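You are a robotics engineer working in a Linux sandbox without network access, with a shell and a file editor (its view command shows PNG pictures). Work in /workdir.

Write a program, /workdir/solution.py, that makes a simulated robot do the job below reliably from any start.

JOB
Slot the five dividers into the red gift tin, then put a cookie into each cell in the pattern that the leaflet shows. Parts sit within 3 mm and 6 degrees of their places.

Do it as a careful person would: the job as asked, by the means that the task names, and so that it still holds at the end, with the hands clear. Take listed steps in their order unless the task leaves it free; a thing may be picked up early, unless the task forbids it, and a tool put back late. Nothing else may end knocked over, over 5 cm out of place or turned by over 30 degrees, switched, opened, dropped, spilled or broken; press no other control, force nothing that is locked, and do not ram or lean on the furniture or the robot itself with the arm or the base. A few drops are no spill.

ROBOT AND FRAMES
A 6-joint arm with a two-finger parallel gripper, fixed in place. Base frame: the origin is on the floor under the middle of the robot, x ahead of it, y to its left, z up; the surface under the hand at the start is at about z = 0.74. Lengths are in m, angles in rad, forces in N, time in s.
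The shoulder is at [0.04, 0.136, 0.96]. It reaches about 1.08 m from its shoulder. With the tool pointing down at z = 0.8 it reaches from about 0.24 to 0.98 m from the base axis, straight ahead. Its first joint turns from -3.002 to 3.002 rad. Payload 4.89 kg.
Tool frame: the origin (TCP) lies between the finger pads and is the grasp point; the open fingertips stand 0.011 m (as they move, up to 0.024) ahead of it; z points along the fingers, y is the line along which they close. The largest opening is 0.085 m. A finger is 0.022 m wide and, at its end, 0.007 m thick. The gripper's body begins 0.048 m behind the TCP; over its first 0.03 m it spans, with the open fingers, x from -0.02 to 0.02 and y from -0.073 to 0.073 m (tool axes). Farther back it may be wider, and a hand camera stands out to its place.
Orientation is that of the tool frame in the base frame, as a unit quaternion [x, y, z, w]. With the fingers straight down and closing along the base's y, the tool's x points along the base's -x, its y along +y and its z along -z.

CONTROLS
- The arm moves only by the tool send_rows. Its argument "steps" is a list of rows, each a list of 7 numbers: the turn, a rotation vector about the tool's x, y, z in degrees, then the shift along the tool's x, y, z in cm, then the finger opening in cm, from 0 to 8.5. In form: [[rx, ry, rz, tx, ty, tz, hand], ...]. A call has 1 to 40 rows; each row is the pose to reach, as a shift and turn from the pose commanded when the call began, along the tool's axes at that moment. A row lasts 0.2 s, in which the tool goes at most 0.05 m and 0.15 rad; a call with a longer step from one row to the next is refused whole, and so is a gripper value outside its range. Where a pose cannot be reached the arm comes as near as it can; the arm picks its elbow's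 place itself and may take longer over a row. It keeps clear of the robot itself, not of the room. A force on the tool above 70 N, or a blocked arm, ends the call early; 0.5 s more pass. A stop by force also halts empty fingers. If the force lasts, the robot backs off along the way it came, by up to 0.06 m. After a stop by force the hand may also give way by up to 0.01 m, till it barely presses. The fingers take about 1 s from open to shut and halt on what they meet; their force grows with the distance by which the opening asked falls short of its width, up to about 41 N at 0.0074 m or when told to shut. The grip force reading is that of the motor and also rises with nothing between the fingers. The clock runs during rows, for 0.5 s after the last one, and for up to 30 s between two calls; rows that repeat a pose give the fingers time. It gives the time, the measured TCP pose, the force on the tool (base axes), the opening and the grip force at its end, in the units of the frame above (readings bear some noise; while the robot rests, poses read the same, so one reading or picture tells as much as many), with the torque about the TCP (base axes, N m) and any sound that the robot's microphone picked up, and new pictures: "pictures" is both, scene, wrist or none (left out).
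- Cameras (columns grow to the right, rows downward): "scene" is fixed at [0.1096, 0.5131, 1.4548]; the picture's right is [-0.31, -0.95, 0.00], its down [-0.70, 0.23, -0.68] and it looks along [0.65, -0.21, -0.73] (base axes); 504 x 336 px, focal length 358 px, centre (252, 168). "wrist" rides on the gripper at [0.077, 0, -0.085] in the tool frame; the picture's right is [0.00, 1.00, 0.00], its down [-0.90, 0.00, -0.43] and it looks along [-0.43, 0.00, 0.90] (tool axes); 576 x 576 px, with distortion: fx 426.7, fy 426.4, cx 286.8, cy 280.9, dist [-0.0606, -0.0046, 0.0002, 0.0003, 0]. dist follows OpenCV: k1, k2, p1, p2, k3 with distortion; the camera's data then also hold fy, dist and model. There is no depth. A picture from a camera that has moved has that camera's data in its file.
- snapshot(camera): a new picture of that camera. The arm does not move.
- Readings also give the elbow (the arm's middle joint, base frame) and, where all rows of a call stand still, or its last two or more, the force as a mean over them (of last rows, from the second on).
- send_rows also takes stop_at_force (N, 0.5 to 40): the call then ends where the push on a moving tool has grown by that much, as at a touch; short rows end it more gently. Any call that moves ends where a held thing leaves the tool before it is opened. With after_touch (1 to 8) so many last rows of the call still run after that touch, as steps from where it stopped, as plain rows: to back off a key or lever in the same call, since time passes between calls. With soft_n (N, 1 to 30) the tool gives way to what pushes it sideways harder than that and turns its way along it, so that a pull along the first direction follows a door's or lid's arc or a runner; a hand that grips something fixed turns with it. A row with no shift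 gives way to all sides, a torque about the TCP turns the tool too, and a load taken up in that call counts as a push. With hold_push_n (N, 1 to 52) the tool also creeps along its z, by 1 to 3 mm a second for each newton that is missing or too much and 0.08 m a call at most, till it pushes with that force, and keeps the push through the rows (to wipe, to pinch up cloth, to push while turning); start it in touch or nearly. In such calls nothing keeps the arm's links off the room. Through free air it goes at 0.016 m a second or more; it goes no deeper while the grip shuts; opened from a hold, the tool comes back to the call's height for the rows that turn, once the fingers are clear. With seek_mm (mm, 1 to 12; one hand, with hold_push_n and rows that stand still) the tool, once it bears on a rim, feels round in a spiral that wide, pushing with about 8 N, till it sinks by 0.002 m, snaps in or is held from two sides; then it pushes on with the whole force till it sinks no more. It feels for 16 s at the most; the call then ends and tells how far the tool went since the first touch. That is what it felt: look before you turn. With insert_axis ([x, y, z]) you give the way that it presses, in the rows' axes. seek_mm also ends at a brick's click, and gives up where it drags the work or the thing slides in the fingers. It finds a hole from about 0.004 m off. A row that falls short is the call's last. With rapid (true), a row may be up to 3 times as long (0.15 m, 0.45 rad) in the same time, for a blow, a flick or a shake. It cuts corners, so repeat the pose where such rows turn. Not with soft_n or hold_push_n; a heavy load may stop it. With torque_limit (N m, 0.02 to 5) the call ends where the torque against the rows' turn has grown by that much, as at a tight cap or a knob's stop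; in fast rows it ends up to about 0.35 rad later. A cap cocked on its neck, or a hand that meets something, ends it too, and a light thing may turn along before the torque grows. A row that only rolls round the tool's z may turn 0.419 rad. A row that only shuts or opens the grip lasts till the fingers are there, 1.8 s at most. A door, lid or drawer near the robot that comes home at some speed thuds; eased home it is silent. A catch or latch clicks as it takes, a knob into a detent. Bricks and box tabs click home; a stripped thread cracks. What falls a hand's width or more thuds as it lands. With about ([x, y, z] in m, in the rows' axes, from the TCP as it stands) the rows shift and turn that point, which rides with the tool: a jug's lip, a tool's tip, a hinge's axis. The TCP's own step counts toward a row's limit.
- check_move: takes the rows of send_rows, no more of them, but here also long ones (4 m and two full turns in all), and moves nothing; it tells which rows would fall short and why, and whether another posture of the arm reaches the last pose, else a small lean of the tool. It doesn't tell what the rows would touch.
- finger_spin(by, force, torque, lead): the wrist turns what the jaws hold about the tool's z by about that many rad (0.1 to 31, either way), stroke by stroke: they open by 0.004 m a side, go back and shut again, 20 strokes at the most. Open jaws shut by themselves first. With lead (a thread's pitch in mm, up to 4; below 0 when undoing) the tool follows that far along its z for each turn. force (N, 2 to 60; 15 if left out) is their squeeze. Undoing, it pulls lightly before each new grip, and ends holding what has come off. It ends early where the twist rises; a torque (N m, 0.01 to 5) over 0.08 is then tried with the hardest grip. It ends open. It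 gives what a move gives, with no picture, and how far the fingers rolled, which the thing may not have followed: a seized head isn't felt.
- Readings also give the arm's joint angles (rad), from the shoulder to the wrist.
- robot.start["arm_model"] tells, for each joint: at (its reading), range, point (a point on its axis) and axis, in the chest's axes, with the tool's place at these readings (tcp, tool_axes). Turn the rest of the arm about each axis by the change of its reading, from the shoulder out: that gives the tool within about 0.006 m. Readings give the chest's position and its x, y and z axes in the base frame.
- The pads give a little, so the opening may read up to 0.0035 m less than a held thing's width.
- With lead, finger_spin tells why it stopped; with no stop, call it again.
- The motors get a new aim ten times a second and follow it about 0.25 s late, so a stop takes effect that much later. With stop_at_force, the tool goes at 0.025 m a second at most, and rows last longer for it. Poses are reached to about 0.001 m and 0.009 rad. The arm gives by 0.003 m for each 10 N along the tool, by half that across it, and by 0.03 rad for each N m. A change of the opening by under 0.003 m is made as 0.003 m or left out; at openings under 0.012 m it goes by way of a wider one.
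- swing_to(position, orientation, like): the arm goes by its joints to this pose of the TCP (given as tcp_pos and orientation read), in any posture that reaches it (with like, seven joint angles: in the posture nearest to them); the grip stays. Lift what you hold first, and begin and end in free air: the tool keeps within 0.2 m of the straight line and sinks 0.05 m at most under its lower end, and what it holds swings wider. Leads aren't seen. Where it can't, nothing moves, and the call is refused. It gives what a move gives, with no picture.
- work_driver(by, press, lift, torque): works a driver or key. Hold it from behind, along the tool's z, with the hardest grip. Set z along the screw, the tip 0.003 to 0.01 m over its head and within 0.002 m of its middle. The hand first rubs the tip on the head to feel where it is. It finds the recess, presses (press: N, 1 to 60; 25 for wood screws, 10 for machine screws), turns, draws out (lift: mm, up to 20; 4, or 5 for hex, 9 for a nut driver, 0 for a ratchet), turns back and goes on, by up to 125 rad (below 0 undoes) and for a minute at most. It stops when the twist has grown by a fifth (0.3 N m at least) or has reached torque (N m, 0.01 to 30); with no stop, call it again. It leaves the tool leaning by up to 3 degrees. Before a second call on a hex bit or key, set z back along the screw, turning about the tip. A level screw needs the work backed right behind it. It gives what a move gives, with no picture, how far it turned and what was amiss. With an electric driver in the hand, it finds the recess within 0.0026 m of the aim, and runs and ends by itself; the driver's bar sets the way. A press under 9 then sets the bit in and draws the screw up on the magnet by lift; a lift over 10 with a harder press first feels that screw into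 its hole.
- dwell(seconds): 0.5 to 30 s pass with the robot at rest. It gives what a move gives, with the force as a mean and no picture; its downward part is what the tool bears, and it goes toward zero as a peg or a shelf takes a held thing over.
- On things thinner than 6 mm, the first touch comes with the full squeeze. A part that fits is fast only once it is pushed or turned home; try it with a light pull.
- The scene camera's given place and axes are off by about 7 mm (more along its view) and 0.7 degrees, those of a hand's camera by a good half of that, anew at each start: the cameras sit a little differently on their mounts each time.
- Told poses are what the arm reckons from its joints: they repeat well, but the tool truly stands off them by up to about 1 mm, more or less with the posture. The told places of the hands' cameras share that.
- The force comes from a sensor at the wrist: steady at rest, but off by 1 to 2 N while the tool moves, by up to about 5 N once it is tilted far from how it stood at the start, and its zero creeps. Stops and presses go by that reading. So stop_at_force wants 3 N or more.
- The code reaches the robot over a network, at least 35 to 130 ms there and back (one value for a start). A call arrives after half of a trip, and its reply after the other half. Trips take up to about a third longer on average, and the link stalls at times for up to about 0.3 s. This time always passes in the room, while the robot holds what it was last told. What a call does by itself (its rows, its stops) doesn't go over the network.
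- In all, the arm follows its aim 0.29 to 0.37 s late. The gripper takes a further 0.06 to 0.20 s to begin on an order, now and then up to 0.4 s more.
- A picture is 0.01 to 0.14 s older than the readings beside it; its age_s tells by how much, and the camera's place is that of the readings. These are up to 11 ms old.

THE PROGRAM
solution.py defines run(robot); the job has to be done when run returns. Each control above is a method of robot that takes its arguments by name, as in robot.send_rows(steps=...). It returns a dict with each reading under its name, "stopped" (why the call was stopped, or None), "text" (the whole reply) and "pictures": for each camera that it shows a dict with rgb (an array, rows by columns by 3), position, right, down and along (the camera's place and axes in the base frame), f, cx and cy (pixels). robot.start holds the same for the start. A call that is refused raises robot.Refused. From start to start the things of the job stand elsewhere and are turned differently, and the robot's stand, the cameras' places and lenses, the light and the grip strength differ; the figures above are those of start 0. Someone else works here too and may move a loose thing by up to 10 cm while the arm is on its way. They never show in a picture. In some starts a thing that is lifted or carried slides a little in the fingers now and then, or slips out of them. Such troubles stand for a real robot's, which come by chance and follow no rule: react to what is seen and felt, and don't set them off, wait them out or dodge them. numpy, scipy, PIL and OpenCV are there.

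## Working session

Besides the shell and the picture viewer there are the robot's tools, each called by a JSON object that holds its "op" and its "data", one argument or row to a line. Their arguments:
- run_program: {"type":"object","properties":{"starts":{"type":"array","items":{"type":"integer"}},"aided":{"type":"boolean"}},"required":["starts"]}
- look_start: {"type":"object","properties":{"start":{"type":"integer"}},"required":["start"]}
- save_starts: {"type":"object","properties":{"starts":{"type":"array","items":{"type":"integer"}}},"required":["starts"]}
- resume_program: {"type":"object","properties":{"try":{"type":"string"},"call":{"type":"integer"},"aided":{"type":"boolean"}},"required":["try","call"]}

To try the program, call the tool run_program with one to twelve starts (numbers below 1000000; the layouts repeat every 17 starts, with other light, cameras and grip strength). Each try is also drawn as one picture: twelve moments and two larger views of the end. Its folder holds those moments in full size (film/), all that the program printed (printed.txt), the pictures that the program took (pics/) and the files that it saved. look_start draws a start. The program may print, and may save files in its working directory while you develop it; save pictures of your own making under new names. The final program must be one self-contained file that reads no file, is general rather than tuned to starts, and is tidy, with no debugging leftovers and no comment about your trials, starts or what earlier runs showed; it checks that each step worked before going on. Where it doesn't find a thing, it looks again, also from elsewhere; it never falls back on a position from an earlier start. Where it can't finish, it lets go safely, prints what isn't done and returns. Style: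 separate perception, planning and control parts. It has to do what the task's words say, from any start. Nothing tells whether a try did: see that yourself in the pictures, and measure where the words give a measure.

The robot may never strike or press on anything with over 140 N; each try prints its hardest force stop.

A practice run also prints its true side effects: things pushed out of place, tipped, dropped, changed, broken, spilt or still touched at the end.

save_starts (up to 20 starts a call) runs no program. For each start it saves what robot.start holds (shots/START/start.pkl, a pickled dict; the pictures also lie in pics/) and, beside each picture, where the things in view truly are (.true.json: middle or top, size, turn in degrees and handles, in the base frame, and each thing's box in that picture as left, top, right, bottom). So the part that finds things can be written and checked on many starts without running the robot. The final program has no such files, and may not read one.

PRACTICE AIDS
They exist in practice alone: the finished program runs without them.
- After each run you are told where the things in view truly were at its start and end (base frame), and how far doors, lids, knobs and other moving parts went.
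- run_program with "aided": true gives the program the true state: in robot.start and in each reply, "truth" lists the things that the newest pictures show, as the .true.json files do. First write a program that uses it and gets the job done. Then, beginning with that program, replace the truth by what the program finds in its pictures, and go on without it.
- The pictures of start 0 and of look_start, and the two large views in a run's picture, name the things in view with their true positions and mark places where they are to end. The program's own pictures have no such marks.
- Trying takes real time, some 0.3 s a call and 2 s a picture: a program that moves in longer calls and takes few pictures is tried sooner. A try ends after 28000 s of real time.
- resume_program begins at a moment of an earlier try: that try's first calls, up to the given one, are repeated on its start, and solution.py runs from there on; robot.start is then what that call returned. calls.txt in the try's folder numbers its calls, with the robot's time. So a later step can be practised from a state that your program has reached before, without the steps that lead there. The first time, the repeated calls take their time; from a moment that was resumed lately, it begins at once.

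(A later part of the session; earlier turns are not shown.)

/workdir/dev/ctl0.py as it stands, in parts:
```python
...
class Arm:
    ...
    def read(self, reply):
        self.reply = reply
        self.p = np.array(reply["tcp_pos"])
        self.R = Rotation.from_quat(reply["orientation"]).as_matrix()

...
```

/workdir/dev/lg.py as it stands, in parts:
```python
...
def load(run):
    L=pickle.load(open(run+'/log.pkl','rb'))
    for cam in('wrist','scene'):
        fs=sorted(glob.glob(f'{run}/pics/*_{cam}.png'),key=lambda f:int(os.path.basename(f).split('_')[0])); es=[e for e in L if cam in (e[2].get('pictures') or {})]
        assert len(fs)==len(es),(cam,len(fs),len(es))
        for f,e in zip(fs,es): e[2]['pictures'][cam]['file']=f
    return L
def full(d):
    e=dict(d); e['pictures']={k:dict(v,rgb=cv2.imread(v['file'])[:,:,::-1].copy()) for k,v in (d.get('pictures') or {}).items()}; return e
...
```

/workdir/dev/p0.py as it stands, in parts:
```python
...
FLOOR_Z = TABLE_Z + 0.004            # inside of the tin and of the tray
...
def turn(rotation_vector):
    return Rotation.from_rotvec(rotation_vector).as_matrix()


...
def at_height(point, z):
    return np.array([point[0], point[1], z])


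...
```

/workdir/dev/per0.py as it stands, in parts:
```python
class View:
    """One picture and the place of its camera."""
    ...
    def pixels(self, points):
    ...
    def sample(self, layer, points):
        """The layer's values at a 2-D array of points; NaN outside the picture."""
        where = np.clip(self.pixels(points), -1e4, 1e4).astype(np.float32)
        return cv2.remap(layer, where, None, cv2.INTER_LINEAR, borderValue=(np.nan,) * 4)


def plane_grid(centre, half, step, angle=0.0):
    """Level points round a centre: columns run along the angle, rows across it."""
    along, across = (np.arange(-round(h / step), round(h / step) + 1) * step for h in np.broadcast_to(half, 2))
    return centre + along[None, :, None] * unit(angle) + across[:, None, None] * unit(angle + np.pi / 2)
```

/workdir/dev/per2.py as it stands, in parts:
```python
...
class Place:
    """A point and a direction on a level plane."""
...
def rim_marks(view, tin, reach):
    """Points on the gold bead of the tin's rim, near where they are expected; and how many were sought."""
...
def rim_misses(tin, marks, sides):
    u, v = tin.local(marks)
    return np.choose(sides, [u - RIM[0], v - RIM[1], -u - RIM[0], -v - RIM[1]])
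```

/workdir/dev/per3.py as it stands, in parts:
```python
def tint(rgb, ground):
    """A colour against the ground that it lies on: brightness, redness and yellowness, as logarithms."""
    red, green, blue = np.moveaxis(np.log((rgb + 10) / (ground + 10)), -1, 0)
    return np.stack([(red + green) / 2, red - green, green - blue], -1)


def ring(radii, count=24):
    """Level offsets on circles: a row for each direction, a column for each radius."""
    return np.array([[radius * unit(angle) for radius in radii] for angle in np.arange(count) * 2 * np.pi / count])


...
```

```bash
cd /workdir; cat > dev/per4.py <<'E'


@dataclass(frozen=True)
class Kind:
    name: str
    height: float
    tint: tuple          # against the grey tray or table
    printed: tuple       # against the leaflet's paper


KINDS = [Kind("snow", 0.020, (0.40, 0.00, -0.03), (-0.20, 0.02, 0.05)),
         Kind("strawberry", 0.016, (0.20, 0.34, -0.07), (-0.64, 0.36, 0.03)),
         Kind("chocolate cashew", 0.019, (-0.50, 0.20, 0.11), (-0.77, 0.11, 0.20)),
         Kind("pandan", 0.016, (0.00, -0.23, 0.55), (-0.74, -0.13, 0.42)),
         Kind("pineapple", 0.022, (0.15, 0.33, 0.80), (-0.55, 0.31, 0.48))]
COOKIE = 0.0145


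@dataclass(frozen=True)
class Cookie:
    kind: Kind
    p: np.ndarray


def nearest_kind(colour, known, spread):
    """The kind whose known tint is nearest, and how far off it is in units of the spread."""
    misses = [np.linalg.norm((colour - getattr(kind, known)) / spread) for kind in KINDS]
    return KINDS[np.argmin(misses)], min(misses)


def outline(view, centre, height, radii, count):
    """Level points round a cookie that line up with its outline, which a slanting view stretches."""
    slant = at_height(centre - view.position, 0) / (view.position[2] - centre[2])
    stretch = np.eye(3) + 0.5 * (height / 2 / COOKIE) ** 2 * np.outer(slant, slant)
    return centre + ring(radii, count) @ stretch


def round_spots(view, centre, half, step):
    """Places where edges run round a circle of a cookie's size, the best first."""
    grid = plane_grid(at_height(centre, FLOOR_Z + 0.009), half, step)
    plane = cv2.GaussianBlur(np.log(view.sample(view.rgb, grid) + 10), (0, 0), 0.001 / step)
    dv, du = (np.nan_to_num(slope) for slope in np.gradient(plane, axis=(0, 1)))
    score = np.zeros(grid.shape[:2], np.float32)
    for x, y, _ in ring([1.0])[:, 0].astype(np.float32):
        edge = np.linalg.norm(x * du + y * dv, axis=2) - 1.5 * np.linalg.norm(x * dv - y * du, axis=2)
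        edge = cv2.dilate(np.clip(edge / 0.04, 0, 1), np.ones((3, 3), np.uint8))
        score += cv2.warpAffine(edge, np.array([[1, 0, -x * COOKIE / step], [0, 1, -y * COOKIE / step]]), edge.shape[::-1]) / 24
    score = cv2.GaussianBlur(score, (0, 0), 1)
    spots = []
    while score.max() > 0.4 and len(spots) < 80:
        row, column = np.unravel_index(score.argmax(), score.shape)
        spots.append((grid[row, column],score.max()))
        cv2.circle(score, (int(column), int(row)), int(0.02 / step), 0, -1)
    return spots


def fit_outline(view, centre, height):
    """The middle of the round outline near a point, and the share of its edges that agree."""
    radii = np.arange(0.010, 0.019, 0.0002)
    rays = ring([1.0], 48)[:, 0]
    for width in (0.003, 0.002):
        profile = np.log(view.sample(view.rgb, outline(view, centre, height, radii, 48)) + 10)
        edge = np.nan_to_num(np.linalg.norm(gaussian_filter1d(profile, 2, axis=1, order=1), axis=2))
        found = radii[(edge * np.exp(-0.5 * ((radii - COOKIE) / width) ** 2)).argmax(1)]
        fit = least_squares(lambda x: 1000 * (found - COOKIE) - rays[:, :2] @ x[:2] - x[2], np.zeros(3),
                            loss="cauchy", f_scale=0.7)
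        centre = centre + at_height(fit.x / 1000, 0)
    return centre, np.mean(abs(fit.fun) < 1.5), fit.x[2]


def find_cookies(view, centre, half, step=0.001):
    """The cookies that lie in the open, on the tray or the table."""
    cookies = []
    for spot,sc in round_spots(view, centre, half, step):
        body, ground = (view.sample(view.rgb, outline(view, spot, 0.02, radii, 24)).reshape(-1, 3)
                        for radii in ([0.008, 0.010, 0.012], [0.019, 0.021]))
        if np.isnan(ground).any():
            continue
        body, grey = np.median(body, 0), np.median(ground, 0)
        kind, miss = nearest_kind(tint(body, grey), "tint", (0.35, 0.12, 0.2))
        colourful = np.linalg.norm(tint(ground, grey.mean())[:, 1:] - (0.0, 0.05), axis=1)
        sight = spot - view.position
        spot = spot + sight / sight[2] * (FLOOR_Z + kind.height / 2 - spot[2])
        spot, agree,dr = fit_outline(view, spot, kind.height)
        cookies.append((kind,spot,sc,miss,np.percentile(colourful,70),agree,dr,np.percentile(abs(tint(ground,grey)[:,0]),70)))
    return cookies
E
cat > /tmp/b.py <<'E'
import sys,time; sys.path.insert(0,'dev')
from lg import *
for f in ('p0','per0','per1','per2','per3','per4'): exec(open(f'dev/{f}.py').read())
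good=[];bad=[]
for s in range(17):
    S=pickle.load(open(f'shots/{s}/start.pkl','rb')); v=View(S['pictures']['scene'])
    T=json.load(open(f'shots/{s}/pics/000_scene.true.json'))['things']
    c=v.position+v.axes[2]*(0.76-v.position[2])/v.axes[2][2]
    t0=time.time(); cs=find_cookies(v,c,0.6,0.002); n=0
    for k,p,*r in cs:
        m=[t for t in T if k.name in t['name'] and np.linalg.norm(p-t['centre'])<0.03]
        if m: good.append(r); n+=1
        elif r[1]<2 and r[2]<0.25: bad.append(r); print('   bad',k.name,p,np.round(r,2))
    print(s,n,len(cs),round(time.time()-t0,1))
print(np.percentile(good,[0,5,50,95,100],axis=0))
E
python /tmp/b.py | awk 'NR<=60 || !/bad/'
```

```text
   bad snow [1.2931 0.726  0.754 ] [ 0.97  1.62  0.06  0.81 -0.54  0.12]
   bad snow [1.1059 0.3896 0.754 ] [ 0.94  1.55  0.22  0.92 -0.54  0.25]
   bad chocolate cashew [1.0411 0.4503 0.7535] [0.94 1.36 0.19 0.92 0.08 0.26]
   bad snow [1.2512 0.422  0.754 ] [ 0.93  1.73  0.09  0.9  -0.99  0.08]
   bad snow [1.2018 0.4666 0.754 ] [ 0.92  1.71  0.08  0.75 -0.61  0.05]
   bad snow [1.0606 0.4329 0.754 ] [0.92 1.45 0.25 0.77 0.07 0.23]
   bad snow [1.2313 0.4399 0.754 ] [ 0.91  1.47  0.09  0.92 -0.67  0.12]
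   bad snow [1.1844 0.4807 0.754 ] [ 0.91  1.66  0.09  0.71 -0.52  0.11]
   bad snow [1.1097 0.4456 0.754 ] [ 0.91  1.46  0.23  0.81 -0.1   0.26]
   bad snow [1.089  0.4614 0.754 ] [0.9  1.26 0.22 0.94 0.22 0.27]
   bad snow [ 0.9736 -0.1529  0.754 ] [ 0.9   0.25  0.14  0.77 -0.25  0.41]
   bad snow [1.1535 0.4003 0.754 ] [ 0.9   1.27  0.24  0.77 -0.29  0.17]
   bad chocolate cashew [1.2909 0.8317 0.7535] [ 0.89  1.77  0.11  0.85 -0.27  0.21]
   bad snow [0.8899 0.0214 0.754 ] [ 0.89  1.38  0.12  0.83 -0.56  1.06]
   bad snow [1.2836 0.5408 0.754 ] [ 0.89  1.4   0.24  0.88 -0.8   0.23]
   bad chocolate cashew [0.9023 0.5979 0.7535] [ 0.87  0.91  0.17  0.85 -0.08  0.2 ]
   bad snow [1.2986 0.5103 0.754 ] [ 0.86  1.43  0.24  0.77 -0.95  0.24]
   bad chocolate cashew [0.8788 0.0891 0.7535] [ 0.85  1.59  0.16  0.81 -1.06  0.32]
   bad snow [1.1748 0.384  0.754 ] [0.85 1.55 0.21 0.88 0.16 0.33]
   bad snow [1.2691 0.4062 0.754 ] [ 0.85  1.69  0.09  0.81 -0.75  0.02]
   bad chocolate cashew [1.2344 0.5871 0.7535] [ 0.85  1.23  0.13  0.75 -0.55  0.07]
   bad snow [0.8499 0.6386 0.754 ] [ 0.85  1.98  0.22  0.79 -0.08  0.21]
   bad snow [1.1273 0.3774 0.754 ] [0.85 1.19 0.22 0.88 0.14 0.33]
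   bad snow [1.2993 0.5503 0.754 ] [ 0.84  1.46  0.23  0.81 -0.56  0.27]
   bad snow [1.2514 0.734  0.754 ] [ 0.83  1.45  0.11  0.9  -0.83  0.08]
   bad snow [ 0.928  -0.1288  0.754 ] [ 0.82  1.73  0.13  0.71 -0.58  0.27]
   bad snow [ 0.9893 -0.1737  0.754 ] [ 0.81  0.94  0.15  0.9  -0.23  0.78]
   bad chocolate cashew [ 1.2753 -0.1907  0.7535] [ 0.81  1.71  0.09  0.69 -0.64  0.79]
   bad snow [ 0.9046 -0.0569  0.754 ] [ 0.81  0.2   0.11  0.9  -0.13  0.43]
   bad snow [0.7716 0.6038 0.754 ] [ 0.81  1.8   0.08  0.9  -0.67  0.16]
   bad snow [0.9536 0.0681 0.754 ] [0.81 1.87 0.13 0.88 0.41 0.38]
   bad snow [ 0.9394 -0.1081  0.754 ] [ 0.8   0.55  0.09  0.85 -0.14  0.33]
0 10 80 1.8
   bad snow [0.9788 0.5927 0.754 ] [1.   1.53 0.12 0.85 0.25 0.41]
   bad snow [1.0014 0.5708 0.754 ] [ 1.    1.27  0.17  0.73 -0.47  0.47]
   bad snow [1.0234 0.5501 0.754 ] [ 1.    1.48  0.17  0.77 -0.42  0.39]
   bad snow [0.959  0.6133 0.754 ] [1.   1.42 0.14 0.88 0.48 0.36]
   bad snow [0.9602 0.5747 0.754 ] [1.   1.45 0.19 0.83 0.14 0.41]
   bad snow [0.9808 0.5556 0.754 ] [1.   1.36 0.16 0.79 0.31 0.43]
   bad chocolate cashew [0.9389 0.5953 0.7535] [ 1.    1.1   0.09  0.96 -0.05  0.27]
   bad snow [0.9996 0.5385 0.754 ] [0.99 1.49 0.18 0.81 0.42 0.42]
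   bad snow [1.0193 0.518  0.754 ] [0.99 1.36 0.16 0.9  0.59 0.36]
   bad chocolate cashew [1.0391 0.5333 0.7535] [0.99 1.07 0.12 0.96 0.76 0.39]
   bad snow [1.1401 0.608  0.754 ] [0.98 1.42 0.17 0.83 0.07 0.35]
   bad snow [0.787  0.7511 0.754 ] [ 0.98  1.49  0.15  0.83 -0.48  0.4 ]
   bad snow [1.0504 0.6863 0.754 ] [ 0.98  1.43  0.11  0.88 -0.92  0.35]
   bad snow [1.1028 0.6616 0.754 ] [ 0.97  1.6   0.16  0.94 -0.58  0.23]
   bad snow [1.0293 0.7191 0.754 ] [ 0.97  1.13  0.17  0.9  -1.13  0.33]
   bad snow [0.764  0.7805 0.754 ] [0.97 1.35 0.13 0.73 0.37 0.4 ]
   bad snow [1.1123 0.6392 0.754 ] [0.97 1.21 0.2  0.67 0.8  0.36]
   bad chocolate cashew [0.798  0.7361 0.7535] [ 0.97  1.43  0.09  0.85 -0.51  0.19]
   bad snow [1.1276 0.6222 0.754 ] [ 0.96  1.25  0.19  0.79 -0.81  0.33]
   bad chocolate cashew [0.8408 0.7209 0.7535] [0.96 1.98 0.25 0.75 0.84 0.36]
   bad snow [0.9538 0.9332 0.754 ] [ 0.95  1.35  0.08  0.75 -0.23  0.08]
   bad snow [ 0.7002 -0.1992  0.754 ] [ 0.95  1.63  0.07  0.77 -0.48  0.15]
   bad chocolate cashew [0.9192 0.6419 0.7535] [0.94 1.38 0.14 0.75 0.5  0.51]
   bad chocolate cashew [1.0101 0.7499 0.7535] [ 0.94  1.1   0.12  0.73 -1.05  0.26]
   bad snow [ 0.6932 -0.1286  0.754 ] [0.94 0.99 0.07 0.75 0.14 0.67]
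   bad snow [1.0064 0.6461 0.754 ] [ 0.93  1.69  0.03  0.6  -1.66  0.04]
   bad snow [0.7492 0.7979 0.754 ] [0.93 1.5  0.05 0.56 0.1  0.31]
1 10 80 1.8
2 10 80 1.7
3 10 80 1.7
4 10 78 1.8
5 10 79 1.8
6 10 80 1.8
7 10 79 1.8
8 10 80 1.8
9 10 80 1.8
10 10 80 1.7
11 10 80 1.8
12 10 80 1.8
13 10 80 1.7
14 10 79 1.7
15 10 79 1.8
16 10 79 1.8
[[ 0.9889  0.1924  0.0177  0.75   -0.5638  0.0202]
 [ 0.9949  0.3035  0.0343  0.9052 -0.3394  0.0305]
 [ 0.9989  0.5763  0.1012  1.      0.0533  0.0457]
 [ 0.9996  1.0387  0.1597  1.      0.4913  0.0734]
 [ 0.9999  1.4617  0.1895  1.      0.6451  0.1141]]
```

```bash
cd /workdir; cat > dev/ev.py <<'E'
import sys,time; sys.path.insert(0,'dev')
from lg import *
for f in ('p0','per0','per1','per2','per3','per4'): exec(open(f'dev/{f}.py').read())
RIM=np.array((0.1118,0.0458)); BEAD=0.0015; RZ=0.7625
View.shows=lambda s,p: s.pixels(p)[...,1]<320
def mk(d,m):
    pic=d['pictures']['wrist']; ax=np.array([pic[n] for n in('right','down','along')])
    R=Rotation.from_quat(d['orientation']).as_matrix()
    return np.array(d['tcp_pos'])+R@(np.array([.077,0,-.085])+m[:3]), turn(m[3:6])@ax
def calib(L,tags=('calib','carry','tin_low','tin_out','ck_out','ck_carry')):
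    es=[e for e in L if e[3] in tags and e[2].get('pictures')]
    ds=[full(e[2]) for e in es]; tins=[[t for t in d['truth'] if 'tin' in t['name']] for d in ds]
    ds=[d for d,t in zip(ds,tins) if t]; tins=[t[0] for t in tins if t]; vs=[View(d['pictures']['wrist']) for d in ds]
    x=np.zeros(6)
    for reach in (0.008,0.003,0.002):
        obs=[]
        for v,d,t in zip(vs,ds,tins):
            v.position,v.axes=mk(d,x); T=Place(np.r_[t['centre'][:2],RZ],np.radians(t['yaw']))
            mks,sd,n=rim_marks(v,T,reach); obs.append((d,T,(mks-v.position)@v.axes.T,sd))
        def res(x):
            o=[x/0.004*3]
            for d,T,r,sd in obs:
                p,ax=mk(d,x); d=r@ax; o.append(rim_misses(T,p+d*((RZ-p[2])/d[:,2:]),sd)*1000)
            return np.concatenate(o)
        x=least_squares(res,x,loss='soft_l1',x_scale=1e-3).x
    return x
E
cat > /tmp/b.py <<'E'
exec(open('dev/ev.py').read())
good={};bad=[];miss=0
for s in (2,8,11,16):
    L=load(f'runs/005_start{s}'); m=calib(L); print(s,np.round(1000*m,1)); tin=[t for t in L[0][2]['truth'] if 'tin' in t['name']][0]
    for e in L:
        if e[3] in ('ck_over','calib','ck_at','rack_over','ck_out') and 'wrist' in (e[2].get('pictures') or {}):
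            d=full(e[2]); v=View(d['pictures']['wrist'],*mk(d,m))
            c=v.position+v.axes[2]*(0.76-v.position[2])/v.axes[2][2]
            cs=find_cookies(v,c,0.16); seen=[]
            for k,p,*r in cs:
                mm=[t for t in d['truth'] if k.name in t['name'] and np.linalg.norm(p-t['centre'])<0.008]
                if mm:
                    seen.append(mm[0])
                    if np.linalg.norm(np.array(mm[0]['centre'])-tin['centre'])<0.11: continue
                    sl=(p-v.position)[:2]/(v.position[2]-p[2]); u=sl/np.linalg.norm(sl); er=1000*(p-mm[0]['centre'])[:2]
                    if v.pixels(p)[1]<290 or (e[3]=='ck_at' and np.linalg.norm((p-d['tcp_pos'])[:2])<0.015): good.setdefault((k.name,e[3]=='ck_at' and v.pixels(p)[1]>290),[]).append(r+[np.linalg.norm(sl),er@u,er@[u[1],-u[0]]])
                elif r[1]<1.8 and r[2]<0.25 and r[5]<0.25 and r[0]>0.6: print('   bad',e[3],k.name,v.pixels(p).round(),np.round(r,2))
            for t in d['truth']:
                px=v.pixels(np.array(t['centre']))
                if ('cookie' in t['name'] or 'tart' in t['name']) and t not in seen and 90<px[1]<290 and 90<px[0]<490 and np.linalg.norm(np.array(t['centre'])-tin['centre'])>0.11: print('   missed',e[3],t['name'],px.round())
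print('score miss colourful agree dr spread slant along across')
for k,g in sorted(good.items()): print(k,len(g)); print(np.round(np.percentile(g,[0,50,100],axis=0),2))
E
python /tmp/b.py
```

```text
2 [-4.8  5.   3.5 -2.2 -8.8 -2.5]
   bad calib chocolate cashew [163. 181.] [ 0.73  1.    0.1   0.85 -0.7   0.15]
   bad calib snow [395. 467.] [ 0.68  1.48  0.08  0.9  -0.72  0.12]
   bad calib chocolate cashew [432. 174.] [0.66 0.68 0.1  0.88 0.2  0.15]
   bad calib snow [322. 483.] [ 0.66  1.62  0.18  0.9  -0.84  0.14]
   bad calib chocolate cashew [ 68. 331.] [0.62 1.5  0.12 0.77 0.92 0.19]
   bad rack_over snow [ 81. 140.] [0.64 0.76 0.05 0.77 0.05 0.17]
   bad ck_at chocolate cashew [307. 469.] [ 0.76  1.65  0.17  0.73 -0.05  0.16]
   bad ck_over snow [314. 417.] [ 0.66  1.    0.07  0.83 -0.53  0.24]
   bad ck_over snow [206. 476.] [ 0.65  1.74  0.15  0.77 -0.31  0.25]
   bad ck_at snow [347. 287.] [0.65 1.59 0.06 0.79 0.14 0.21]
   bad ck_over snow [277. 542.] [ 0.67  1.44  0.05  0.77 -0.81  0.22]
   bad ck_at snow [307. 473.] [0.6  0.74 0.05 0.81 0.09 0.13]
   bad ck_out chocolate cashew [186. 154.] [ 0.76  1.19  0.14  0.83 -1.03  0.17]
   bad ck_out snow [454. 477.] [ 0.66  1.79  0.06  0.79 -0.34  0.2 ]
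   bad ck_out chocolate cashew [372.  85.] [ 0.64  0.43  0.21  0.75 -0.53  0.15]
   bad ck_out snow [390. 434.] [ 0.64  1.09  0.05  0.77 -0.37  0.19]
   bad ck_out snow [365. 484.] [ 0.62  1.09  0.13  0.79 -0.35  0.22]
   bad ck_out snow [409. 494.] [ 0.61  1.19  0.06  0.83 -0.2   0.22]
   bad ck_over snow [393. 494.] [ 0.64  1.58  0.05  0.81 -0.    0.16]
   bad ck_out chocolate cashew [391. 195.] [ 0.66  0.41  0.22  0.81 -0.56  0.14]
   bad ck_out snow [386. 436.] [ 0.65  1.08  0.05  0.69 -0.21  0.18]
   bad ck_out snow [369. 485.] [ 0.62  1.08  0.09  0.81 -0.27  0.18]
   bad ck_over snow [163. 110.] [ 0.61  1.44  0.07  0.88 -0.1   0.17]
   bad ck_at chocolate cashew [313. 473.] [0.72 1.34 0.15 0.71 0.05 0.09]
   bad ck_out pineapple [145. 321.] [ 0.73  1.37  0.06  0.71 -0.86  0.14]
   bad ck_out snow [385. 437.] [ 0.68  1.17  0.05  0.65 -0.02  0.24]
   bad ck_at pandan [298. 504.] [ 0.78  0.5   0.09  0.77 -0.25  0.17]
   bad ck_at snow [462. 490.] [0.61 1.5  0.06 0.73 0.2  0.23]
   bad ck_over snow [201. 241.] [0.62 1.43 0.06 0.88 0.05 0.14]
   bad ck_over chocolate cashew [317. 452.] [ 0.61  1.79  0.13  0.88 -0.4   0.12]
   bad ck_over snow [483. 274.] [ 0.63  1.21  0.07  0.81 -0.08  0.17]
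8 [ 2.9  3.  -4.1  1.3  1.   0.8]
   bad calib chocolate cashew [134. 308.] [ 0.8   0.94  0.15  0.73 -1.18  0.15]
   bad calib snow [106. 271.] [ 0.73  0.83  0.18  0.81 -0.04  0.17]
   bad calib snow [ 78. 319.] [0.66 1.61 0.03 0.81 0.12 0.18]
   bad calib snow [237. 222.] [0.62 1.1  0.06 0.85 0.1  0.18]
   bad rack_over snow [200. 429.] [0.63 1.23 0.09 0.62 0.07 0.24]
   bad rack_over snow [356. 481.] [ 0.62  1.28  0.08  0.75 -0.47  0.13]
   bad rack_over chocolate cashew [419. 484.] [ 0.62  1.64  0.08  0.79 -0.16  0.13]
   bad rack_over snow [353. 519.] [0.61 1.19 0.07 0.77 0.3  0.1 ]
   bad rack_over snow [311.  59.] [0.77 0.94 0.08 0.77 0.26 0.19]
   bad rack_over snow [476.  62.] [0.68 1.   0.05 0.83 0.22 0.18]
   bad rack_over snow [235.  62.] [0.63 1.11 0.06 0.73 0.95 0.14]
   bad rack_over snow [354. 486.] [ 0.62  1.17  0.13  0.88 -0.34  0.11]
   bad rack_over snow [317.  58.] [0.75 0.9  0.09 0.71 1.07 0.19]
   bad rack_over snow [354. 485.] [ 0.71  1.25  0.11  0.83 -0.33  0.11]
   bad rack_over snow [352. 451.] [ 0.61  1.25  0.12  0.77 -0.23  0.14]
   bad rack_over snow [374. 486.] [ 0.65  1.15  0.12  0.71 -0.29  0.09]
   bad rack_over snow [195. 460.] [ 0.64  1.19  0.11  0.71 -0.12  0.08]
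   bad rack_over snow [354. 482.] [ 0.67  1.2   0.1   0.62 -0.24  0.19]
   bad rack_over snow [359. 517.] [0.62 1.17 0.12 0.62 0.27 0.09]
   bad ck_over chocolate cashew [278. 264.] [ 0.73  1.67  0.09  0.96 -1.12  0.14]
   bad ck_over chocolate cashew [449. 310.] [ 0.71  1.4   0.11  0.88 -0.02  0.08]
   bad ck_over chocolate cashew [261. 427.] [ 0.69  1.74  0.07  0.92 -1.39  0.15]
   bad ck_over snow [408. 477.] [0.62 1.15 0.07 0.83 0.02 0.15]
   bad ck_over snow [140. 478.] [ 0.61  1.23  0.08  0.85 -0.03  0.24]
   bad ck_over chocolate cashew [378. 193.] [ 0.61  1.31  0.17  0.88 -0.8   0.14]
   bad ck_over snow [309. 210.] [0.6  0.19 0.12 0.96 0.27 0.24]
   bad ck_at snow [ 62. 509.] [ 0.67  0.72  0.08  0.75 -0.53  0.18]
   bad ck_out snow [387. 519.] [0.73 1.12 0.14 0.75 0.42 0.08]
   bad ck_out snow [156. 478.] [ 0.65  1.22  0.12  0.83 -0.14  0.13]
   bad ck_out snow [ 91. 486.] [0.62 1.32 0.08 0.83 0.08 0.17]
   bad ck_over chocolate cashew [231. 496.] [ 0.92  1.41  0.09  0.92 -0.49  0.12]
   bad ck_over chocolate cashew [295. 420.] [ 0.8   1.48  0.1   0.88 -0.63  0.17]
   bad ck_over chocolate cashew [378. 348.] [ 0.79  1.67  0.08  0.9  -0.51  0.18]
   bad ck_over snow [343. 110.] [0.72 0.75 0.08 0.77 0.1  0.16]
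   bad ck_over snow [309. 270.] [ 0.67  1.7   0.1   0.94 -0.1   0.11]
   bad ck_at chocolate cashew [299. 514.] [ 0.89  0.84  0.08  0.94 -0.59  0.08]
   bad ck_at snow [381. 116.] [0.85 1.38 0.11 0.88 0.03 0.24]
   bad ck_at snow [ 77. 528.] [ 0.77  0.69  0.07  0.75 -0.88  0.13]
   bad ck_out snow [157. 479.] [ 0.68  1.32  0.11  0.83 -0.22  0.14]
   bad ck_out snow [406. 483.] [ 0.63  1.12  0.11  0.85 -0.18  0.11]
   bad ck_out snow [159. 517.] [ 0.63  1.13  0.12  0.75 -0.05  0.17]
   bad ck_out snow [386. 523.] [0.6  1.25 0.14 0.85 0.23 0.1 ]
   bad ck_over chocolate cashew [ 58. 526.] [ 0.83  1.76  0.14  0.85 -0.22  0.24]
   bad ck_over snow [474. 488.] [ 0.77  1.77  0.1   0.77 -0.39  0.25]
   bad ck_over snow [443. 225.] [ 0.69  1.73  0.1   0.94 -0.92  0.1 ]
   bad ck_over snow [ 46. 463.] [ 0.67  1.32  0.12  0.9  -0.    0.25]
   bad ck_over snow [ 79. 421.] [0.63 0.56 0.13 0.88 0.03 0.2 ]
   bad ck_over snow [102. 489.] [ 0.61  1.12  0.09  0.9  -0.14  0.15]
   bad ck_at chocolate cashew [483. 518.] [ 0.69  1.79  0.12  0.81 -0.6   0.19]
   bad ck_at snow [259. 218.] [0.66 1.72 0.12 0.79 0.43 0.14]
   bad ck_out snow [388. 438.] [0.66 1.8  0.12 0.79 0.4  0.24]
   bad ck_out snow [160. 518.] [ 0.63  1.21  0.15  0.77 -0.6   0.13]
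   bad ck_out snow [123. 527.] [ 0.61  0.98  0.13  0.9  -0.46  0.19]
   bad ck_over chocolate cashew [303. 443.] [ 0.81  0.72  0.09  0.85 -0.24  0.1 ]
   bad ck_over snow [ 66. 520.] [ 0.75  0.78  0.08  0.79 -1.44  0.17]
   bad ck_over snow [413. 479.] [0.69 1.26 0.09 0.77 0.48 0.21]
   bad ck_over snow [273. 234.] [ 0.64  0.6   0.07  0.73 -0.28  0.23]
   bad ck_at snow [483. 516.] [ 0.69  1.61  0.1   0.62 -0.71  0.15]
   bad ck_out chocolate cashew [458. 490.] [ 0.74  1.41  0.1   0.81 -0.67  0.14]
   bad ck_out snow [397. 476.] [0.7  1.2  0.09 0.85 0.65 0.15]
   bad ck_out snow [166. 523.] [ 0.64  1.17  0.15  0.83 -0.44  0.17]
   bad ck_out snow [144. 478.] [0.62 1.11 0.12 0.75 0.05 0.12]
   bad ck_over snow [479. 522.] [ 0.92  1.06  0.1   0.67 -0.91  0.24]
   bad ck_over snow [ 62. 519.] [ 0.82  0.56  0.08  0.75 -0.36  0.24]
   bad ck_over chocolate cashew [386. 310.] [ 0.67  1.45  0.15  0.88 -0.22  0.11]
   bad ck_over snow [413. 477.] [0.66 1.14 0.09 0.9  0.45 0.21]
   bad ck_over snow [290. 274.] [0.66 1.71 0.1  0.81 0.16 0.07]
   bad ck_over snow [400. 532.] [0.6  1.19 0.13 0.94 0.28 0.18]
   bad ck_at snow [ 76. 512.] [0.68 1.67 0.06 0.81 0.03 0.18]
   bad ck_at snow [217. 203.] [ 0.67  1.55  0.1   0.83 -0.13  0.13]
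   bad ck_at snow [202. 310.] [ 0.65  1.4   0.15  0.75 -0.76  0.17]
   bad ck_at snow [417. 263.] [0.61 1.13 0.13 0.85 0.31 0.21]
   bad ck_out chocolate cashew [459. 493.] [ 0.72  1.79  0.09  0.9  -0.1   0.2 ]
   bad ck_out snow [152. 447.] [0.69 1.23 0.11 0.9  0.7  0.17]
   bad ck_over chocolate cashew [299. 264.] [ 0.76  1.74  0.09  0.96 -0.11  0.16]
   bad ck_over snow [409. 480.] [0.73 1.24 0.1  0.75 0.13 0.19]
   bad ck_over chocolate cashew [ 71. 497.] [ 0.73  1.72  0.11  0.81 -0.13  0.2 ]
   bad ck_over snow [141. 521.] [0.71 1.05 0.08 0.77 0.42 0.16]
   bad ck_over snow [428. 535.] [0.67 1.22 0.1  0.9  0.31 0.16]
   bad ck_over snow [469. 491.] [ 0.66  1.71  0.08  0.79 -0.2   0.18]
   bad ck_over snow [269. 425.] [ 0.61  1.25  0.1   0.77 -0.26  0.23]
   bad ck_at snow [398. 288.] [0.6  1.   0.13 0.71 0.21 0.2 ]
   bad ck_out chocolate cashew [458. 490.] [ 0.67  1.66  0.08  0.83 -0.08  0.18]
   bad ck_out snow [393. 479.] [ 0.65  1.22  0.11  0.81 -0.05  0.2 ]
   bad ck_out snow [125. 525.] [ 0.63  0.96  0.12  0.81 -0.52  0.21]
   bad ck_over snow [319. 406.] [ 0.71  1.17  0.09  0.96 -0.34  0.16]
   bad ck_over snow [400. 485.] [0.64 1.08 0.08 0.71 0.08 0.17]
   bad ck_at snow [138. 318.] [ 0.65  1.66  0.12  0.67 -0.61  0.22]
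   bad ck_out chocolate cashew [433. 162.] [ 0.84  1.36  0.2   0.73 -0.92  0.11]
   bad ck_out snow [453. 479.] [ 0.7   1.63  0.1   0.77 -0.33  0.13]
   bad ck_out snow [456. 503.] [ 0.66  1.26  0.11  0.9  -0.13  0.2 ]
   bad ck_out snow [391. 483.] [ 0.64  1.24  0.1   0.85 -0.42  0.2 ]
   bad ck_over snow [399. 483.] [ 0.67  1.    0.11  0.77 -0.37  0.16]
   bad ck_over snow [210. 273.] [0.64 1.47 0.1  0.81 0.03 0.17]
   bad ck_out snow [409. 486.] [ 0.63  1.23  0.08  0.79 -0.06  0.12]
   bad ck_out snow [456. 482.] [ 0.61  1.47  0.08  0.83 -0.33  0.11]
   bad ck_over snow [149. 438.] [0.66 1.34 0.07 0.67 0.09 0.22]
   bad ck_over snow [400. 486.] [ 0.63  1.13  0.08  0.71 -0.1   0.13]
   bad ck_out snow [407. 488.] [ 0.74  1.17  0.07  0.85 -0.2   0.14]
   bad ck_over snow [398. 522.] [0.66 1.16 0.08 0.79 0.2  0.17]
   bad ck_out snow [455. 480.] [ 0.73  1.74  0.09  0.9  -0.79  0.14]
   bad ck_out snow [458. 500.] [ 0.63  1.23  0.1   0.83 -0.18  0.25]
   bad ck_out snow [410. 487.] [ 0.62  1.14  0.07  0.85 -0.24  0.15]
   bad ck_out snow [174. 446.] [0.61 1.39 0.09 0.79 0.05 0.18]
   bad ck_out snow [399. 328.] [ 0.61  1.5   0.03  0.75 -0.22  0.22]
11 [0.9 1.7 3.3 0.  4.2 0.7]
   bad calib chocolate cashew [237. 150.] [ 0.73  1.15  0.17  0.75 -1.16  0.16]
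   bad calib snow [530. 238.] [ 0.62  1.76  0.04  0.79 -0.85  0.24]
   bad calib snow [508. 102.] [ 0.61  1.37  0.15  0.9  -0.07  0.13]
   bad calib chocolate cashew [234. 475.] [0.78 1.33 0.2  0.83 0.2  0.09]
   bad rack_over snow [354. 348.] [0.65 1.76 0.09 0.71 0.43 0.2 ]
   bad ck_over snow [389. 112.] [0.61 1.19 0.11 0.81 0.07 0.2 ]
   bad ck_at chocolate cashew [266. 477.] [ 0.74  1.7   0.2   0.6  -0.47  0.07]
   bad ck_at snow [425. 509.] [ 0.63  1.35  0.1   0.81 -0.23  0.21]
   bad ck_at snow [440. 130.] [ 0.63  1.43  0.11  0.73 -0.18  0.18]
   bad ck_over chocolate cashew [303. 399.] [ 0.79  0.77  0.11  0.92 -0.28  0.12]
   bad ck_over chocolate cashew [285. 269.] [ 0.73  1.3   0.17  0.9  -0.73  0.18]
   bad ck_over snow [ 69. 408.] [ 0.7   1.71  0.13  0.85 -1.42  0.12]
   bad ck_over chocolate cashew [158. 275.] [ 0.62  1.14  0.16  0.9  -0.78  0.15]
   bad ck_out snow [479. 538.] [0.64 0.85 0.12 0.71 0.04 0.25]
   bad ck_over snow [354. 260.] [0.62 0.93 0.12 0.88 0.42 0.22]
   bad ck_over snow [ 82. 209.] [0.6  1.16 0.13 0.88 0.11 0.16]
   bad ck_at snow [380. 322.] [ 0.66  1.54  0.09  0.73 -0.58  0.2 ]
   bad ck_out snow [474. 416.] [ 0.68  1.18  0.16  0.92 -0.13  0.08]
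   bad ck_over snow [253. 247.] [ 0.65  0.88  0.13  0.81 -0.72  0.17]
   bad ck_over snow [475. 357.] [ 0.64  1.01  0.13  0.77 -0.05  0.17]
   bad ck_at snow [220. 273.] [ 0.72  0.99  0.15  0.71 -0.22  0.25]
   bad ck_at snow [263. 176.] [0.61 0.91 0.11 0.77 0.18 0.18]
   bad ck_out snow [143. 113.] [ 0.66  1.17  0.17  0.77 -0.86  0.09]
   bad ck_out snow [154. 258.] [0.61 0.66 0.02 0.83 0.49 0.2 ]
   bad ck_out snow [266. 154.] [ 0.61  1.73  0.16  0.85 -0.33  0.21]
   bad ck_over chocolate cashew [266. 450.] [ 0.85  1.44  0.1   0.83 -1.03  0.12]
   bad ck_over chocolate cashew [455. 317.] [ 0.81  1.05  0.11  0.92 -0.36  0.06]
   bad ck_over chocolate cashew [343. 373.] [ 0.66  1.46  0.1   0.79 -0.82  0.19]
   bad ck_over chocolate cashew [309. 258.] [ 0.66  1.78  0.1   0.79 -0.94  0.06]
   bad ck_over chocolate cashew [ 41. 495.] [ 0.62  1.61  0.09  0.62 -0.6   0.13]
   bad ck_over snow [254. 497.] [0.6  0.2  0.15 0.88 0.39 0.24]
   bad ck_over snow [307. 266.] [ 0.77  1.78  0.11  0.83 -0.15  0.08]
   bad ck_over chocolate cashew [194. 354.] [ 0.73  1.57  0.09  0.6  -0.71  0.23]
   bad ck_out snow [ 80. 511.] [0.69 1.64 0.12 0.79 0.51 0.23]
   bad ck_out snow [ 59. 181.] [0.65 0.51 0.06 0.79 0.23 0.24]
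   bad ck_out snow [158. 454.] [ 0.63  1.19  0.12  0.71 -0.63  0.23]
   bad ck_out snow [ 95. 127.] [0.61 1.23 0.06 0.85 0.28 0.17]
   bad ck_over chocolate cashew [250. 462.] [ 0.67  1.79  0.2   0.83 -0.44  0.14]
   bad ck_over snow [234. 234.] [0.61 1.26 0.13 0.92 0.09 0.16]
   bad ck_at snow [424. 509.] [ 0.74  1.54  0.09  0.79 -0.09  0.23]
   bad ck_out snow [514. 324.] [ 0.62  0.68  0.02  0.92 -0.24  0.11]
   bad ck_over chocolate cashew [ 63. 514.] [ 0.61  1.62  0.1   0.77 -0.43  0.14]
16 [-2.3 -1.1 -1.  -2.1 -2.7 -2.8]
   bad calib snow [497. 194.] [ 0.65  0.89  0.11  0.85 -0.02  0.18]
   bad rack_over snow [440. 475.] [ 0.65  1.71  0.1   0.65 -0.61  0.19]
   bad rack_over snow [207. 471.] [ 0.63  1.21  0.08  0.75 -0.59  0.22]
   bad rack_over snow [373. 478.] [ 0.61  1.26  0.09  0.81 -0.04  0.09]
   bad rack_over snow [205. 478.] [ 0.6   1.22  0.09  0.71 -0.19  0.1 ]
   bad ck_over snow [297. 253.] [ 0.69  1.69  0.08  0.94 -0.31  0.11]
   bad ck_over snow [433. 445.] [0.66 1.32 0.08 0.79 0.64 0.24]
   bad ck_over chocolate cashew [449. 231.] [ 0.62  0.88  0.1   0.88 -0.13  0.09]
   bad ck_at snow [ 86. 523.] [ 0.66  1.05  0.09  0.75 -0.57  0.22]
   bad ck_out snow [100. 481.] [ 0.62  1.72  0.11  0.77 -0.37  0.23]
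   bad ck_over chocolate cashew [265. 430.] [ 0.81  1.2   0.1   0.77 -0.85  0.17]
   bad ck_over chocolate cashew [318. 262.] [ 0.73  1.57  0.09  0.9  -0.28  0.08]
   bad ck_over snow [412. 131.] [ 0.67  1.02  0.08  0.85 -0.42  0.15]
   bad ck_over snow [ 75. 515.] [ 0.67  0.64  0.07  0.81 -0.83  0.22]
   bad ck_over snow [494. 487.] [0.62 0.58 0.06 0.71 0.2  0.17]
   bad ck_over snow [526. 344.] [ 0.62  0.85  0.08  0.83 -0.65  0.22]
   bad ck_at snow [ 71. 511.] [ 0.7   1.14  0.08  0.77 -1.09  0.12]
   bad ck_at snow [498. 511.] [0.62 1.   0.06 0.75 0.31 0.11]
   bad ck_over snow [344. 445.] [ 0.67  1.63  0.14  0.88 -0.85  0.24]
   bad ck_over snow [338. 221.] [0.61 1.05 0.09 0.85 0.13 0.15]
   bad ck_over snow [ 92. 286.] [ 0.6   1.31  0.09  0.83 -0.14  0.13]
   bad ck_at snow [359. 281.] [ 0.67  1.52  0.1   0.81 -0.1   0.23]
   bad ck_out chocolate cashew [493. 120.] [ 0.65  0.87  0.23  0.75 -0.36  0.24]
   bad ck_out chocolate cashew [391. 185.] [ 0.64  0.57  0.22  0.83 -0.93  0.19]
   bad ck_over chocolate cashew [213. 408.] [ 0.65  1.35  0.1   0.81 -0.79  0.22]
   bad ck_out snow [157. 414.] [ 0.66  1.24  0.23  0.65 -0.66  0.22]
   bad ck_out snow [427. 195.] [0.62 1.1  0.11 0.98 0.45 0.19]
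   bad ck_over snow [319. 262.] [ 0.69  1.63  0.09  0.98 -0.47  0.1 ]
   bad ck_over snow [496. 487.] [ 0.61  0.78  0.07  0.81 -0.19  0.15]
   bad ck_over snow [146. 455.] [0.61 1.27 0.07 0.85 0.46 0.2 ]
   bad ck_over snow [428. 473.] [ 0.6   1.19  0.07  0.83 -0.39  0.24]
   bad ck_at snow [ 64. 522.] [ 0.73  1.35  0.07  0.56 -0.67  0.19]
   bad ck_at snow [505. 510.] [ 0.62  1.61  0.09  0.75 -0.57  0.13]
   bad ck_out snow [430. 474.] [ 0.61  1.13  0.07  0.79 -0.05  0.11]
   bad ck_out snow [110. 295.] [0.6  1.36 0.08 0.85 0.23 0.19]
   bad ck_over chocolate cashew [223. 336.] [ 0.76  1.42  0.06  0.83 -0.57  0.12]
   bad ck_over snow [ 72. 516.] [ 0.74  1.15  0.07  0.88 -0.44  0.24]
   bad ck_over chocolate cashew [310. 257.] [ 0.74  1.73  0.09  0.96 -0.24  0.09]
   bad ck_over snow [ 53. 537.] [ 0.6   1.58  0.06  0.79 -0.41  0.21]
   bad ck_at snow [ 62. 520.] [ 0.62  1.77  0.08  0.69 -0.65  0.22]
   bad ck_at chocolate cashew [506. 512.] [ 0.61  1.67  0.08  0.67 -0.59  0.19]
   bad ck_out chocolate cashew [ 99. 480.] [0.69 1.57 0.08 0.79 0.01 0.19]
   bad ck_out snow [407. 425.] [ 0.62  1.56  0.1   0.69 -0.17  0.22]
   bad ck_over snow [ 93. 318.] [ 0.61  0.97  0.08  0.81 -0.28  0.05]
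   bad ck_at snow [ 91. 519.] [ 0.63  0.19  0.08  0.69 -0.78  0.17]
   bad ck_at snow [368. 247.] [ 0.61  1.44  0.09  0.81 -0.28  0.16]
   bad ck_over snow [507. 515.] [ 0.89  1.02  0.08  0.73 -1.51  0.24]
   bad ck_over snow [144. 469.] [0.66 1.25 0.06 0.75 0.79 0.22]
   bad ck_over snow [436. 470.] [0.64 1.18 0.08 0.85 0.1  0.17]
   bad ck_at snow [512. 519.] [ 0.65  1.44  0.08  0.77 -0.73  0.2 ]
   bad ck_at snow [352. 171.] [ 0.61  0.62  0.02  0.81 -0.02  0.18]
   bad ck_out snow [103. 478.] [ 0.65  1.74  0.1   0.81 -0.14  0.23]
   bad ck_over snow [512. 522.] [ 0.71  1.61  0.08  0.81 -0.35  0.25]
   bad ck_out snow [424. 111.] [ 0.73  0.64  0.09  0.69 -0.8   0.19]
   bad ck_out snow [162. 438.] [0.66 1.38 0.12 0.81 0.46 0.21]
   bad ck_out snow [137. 526.] [ 0.6   1.01  0.09  0.85 -0.29  0.21]
score miss colourful agree dr spread slant along across
('chocolate cashew', False) 14
[[ 0.99  0.3   0.05  0.88  0.67  0.1   0.16 -1.92 -1.14]
 [ 1.    0.4   0.08  1.    1.04  0.15  0.41 -0.78  0.14]
 [ 1.    0.52  0.13  1.    1.2   0.23  0.59 -0.    0.76]]
('chocolate cashew', np.True_) 8
[[ 0.94  0.19  0.08  0.96  1.    0.22  0.52 -2.   -1.05]
 [ 0.97  0.3   0.11  1.    1.22  0.28  0.73 -1.31 -0.03]
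 [ 0.99  0.45  0.14  1.    1.3   0.58  0.79 -0.1   0.64]]
('pandan', False) 16
[[ 0.92  0.54  0.06  0.96  0.    0.07  0.22 -1.45 -0.79]
 [ 0.97  0.85  0.09  0.98  0.3   0.11  0.47 -0.71 -0.25]
 [ 0.99  1.67  0.16  1.    0.59  0.38  0.63  2.3   1.07]]
('pandan', np.True_) 8
[[ 0.93  0.25  0.08  0.88  0.11  0.15  0.38 -0.84 -0.44]
 [ 0.96  0.5   0.12  0.97  0.47  0.25  0.58 -0.2  -0.18]
 [ 0.97  1.17  0.18  0.98  0.74  0.54  0.75  0.5   1.25]]
('pineapple', False) 26
[[ 1.    0.42  0.06  0.9  -1.63  0.06  0.13 -0.65 -0.94]
 [ 1.    1.16  0.1   0.98 -1.01  0.13  0.34  1.16 -0.  ]
 [ 1.    1.52  0.17  1.    0.4   0.39  0.73  3.68  0.52]]
('pineapple', np.True_) 8
[[ 0.97  0.32  0.12  0.9  -1.89  0.14  0.26 -0.58 -0.91]
 [ 0.98  0.52  0.15  0.95  0.23  0.19  0.76  0.47  0.12]
 [ 1.    1.26  0.23  1.    0.56  0.49  0.82  4.03  0.93]]
('snow', False) 8
[[ 0.99  0.1   0.06  0.98  0.35  0.06  0.43 -0.55 -0.75]
 [ 1.    0.27  0.09  1.    0.54  0.12  0.52 -0.14 -0.14]
 [ 1.    0.41  0.15  1.    0.68  0.19  0.63  0.19  1.06]]
('snow', np.True_) 7
[[ 0.8   0.31  0.09  0.9   0.26  0.11  0.54 -0.35 -0.19]
 [ 0.89  0.4   0.1   0.98  0.3   0.43  0.6   0.51  0.02]
 [ 0.98  1.11  0.16  1.    0.42  0.45  0.81  1.06  1.17]]
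('strawberry', False) 9
[[ 0.99  0.12  0.06  0.83  0.24  0.08  0.36 -0.44 -0.53]
 [ 1.    0.4   0.09  0.98  0.58  0.13  0.48  1.22  0.38]
 [ 1.    0.63  0.11  1.    0.71  0.18  0.64  2.05  0.89]]
('strawberry', np.True_) 8
[[ 0.98  0.38  0.11  0.77 -0.52  0.13  0.53 -1.11 -0.86]
 [ 0.99  0.54  0.14  0.98  0.8   0.33  0.66  1.27 -0.04]
 [ 1.    1.39  0.18  1.    1.02  0.61  0.82  2.72  0.39]]
```

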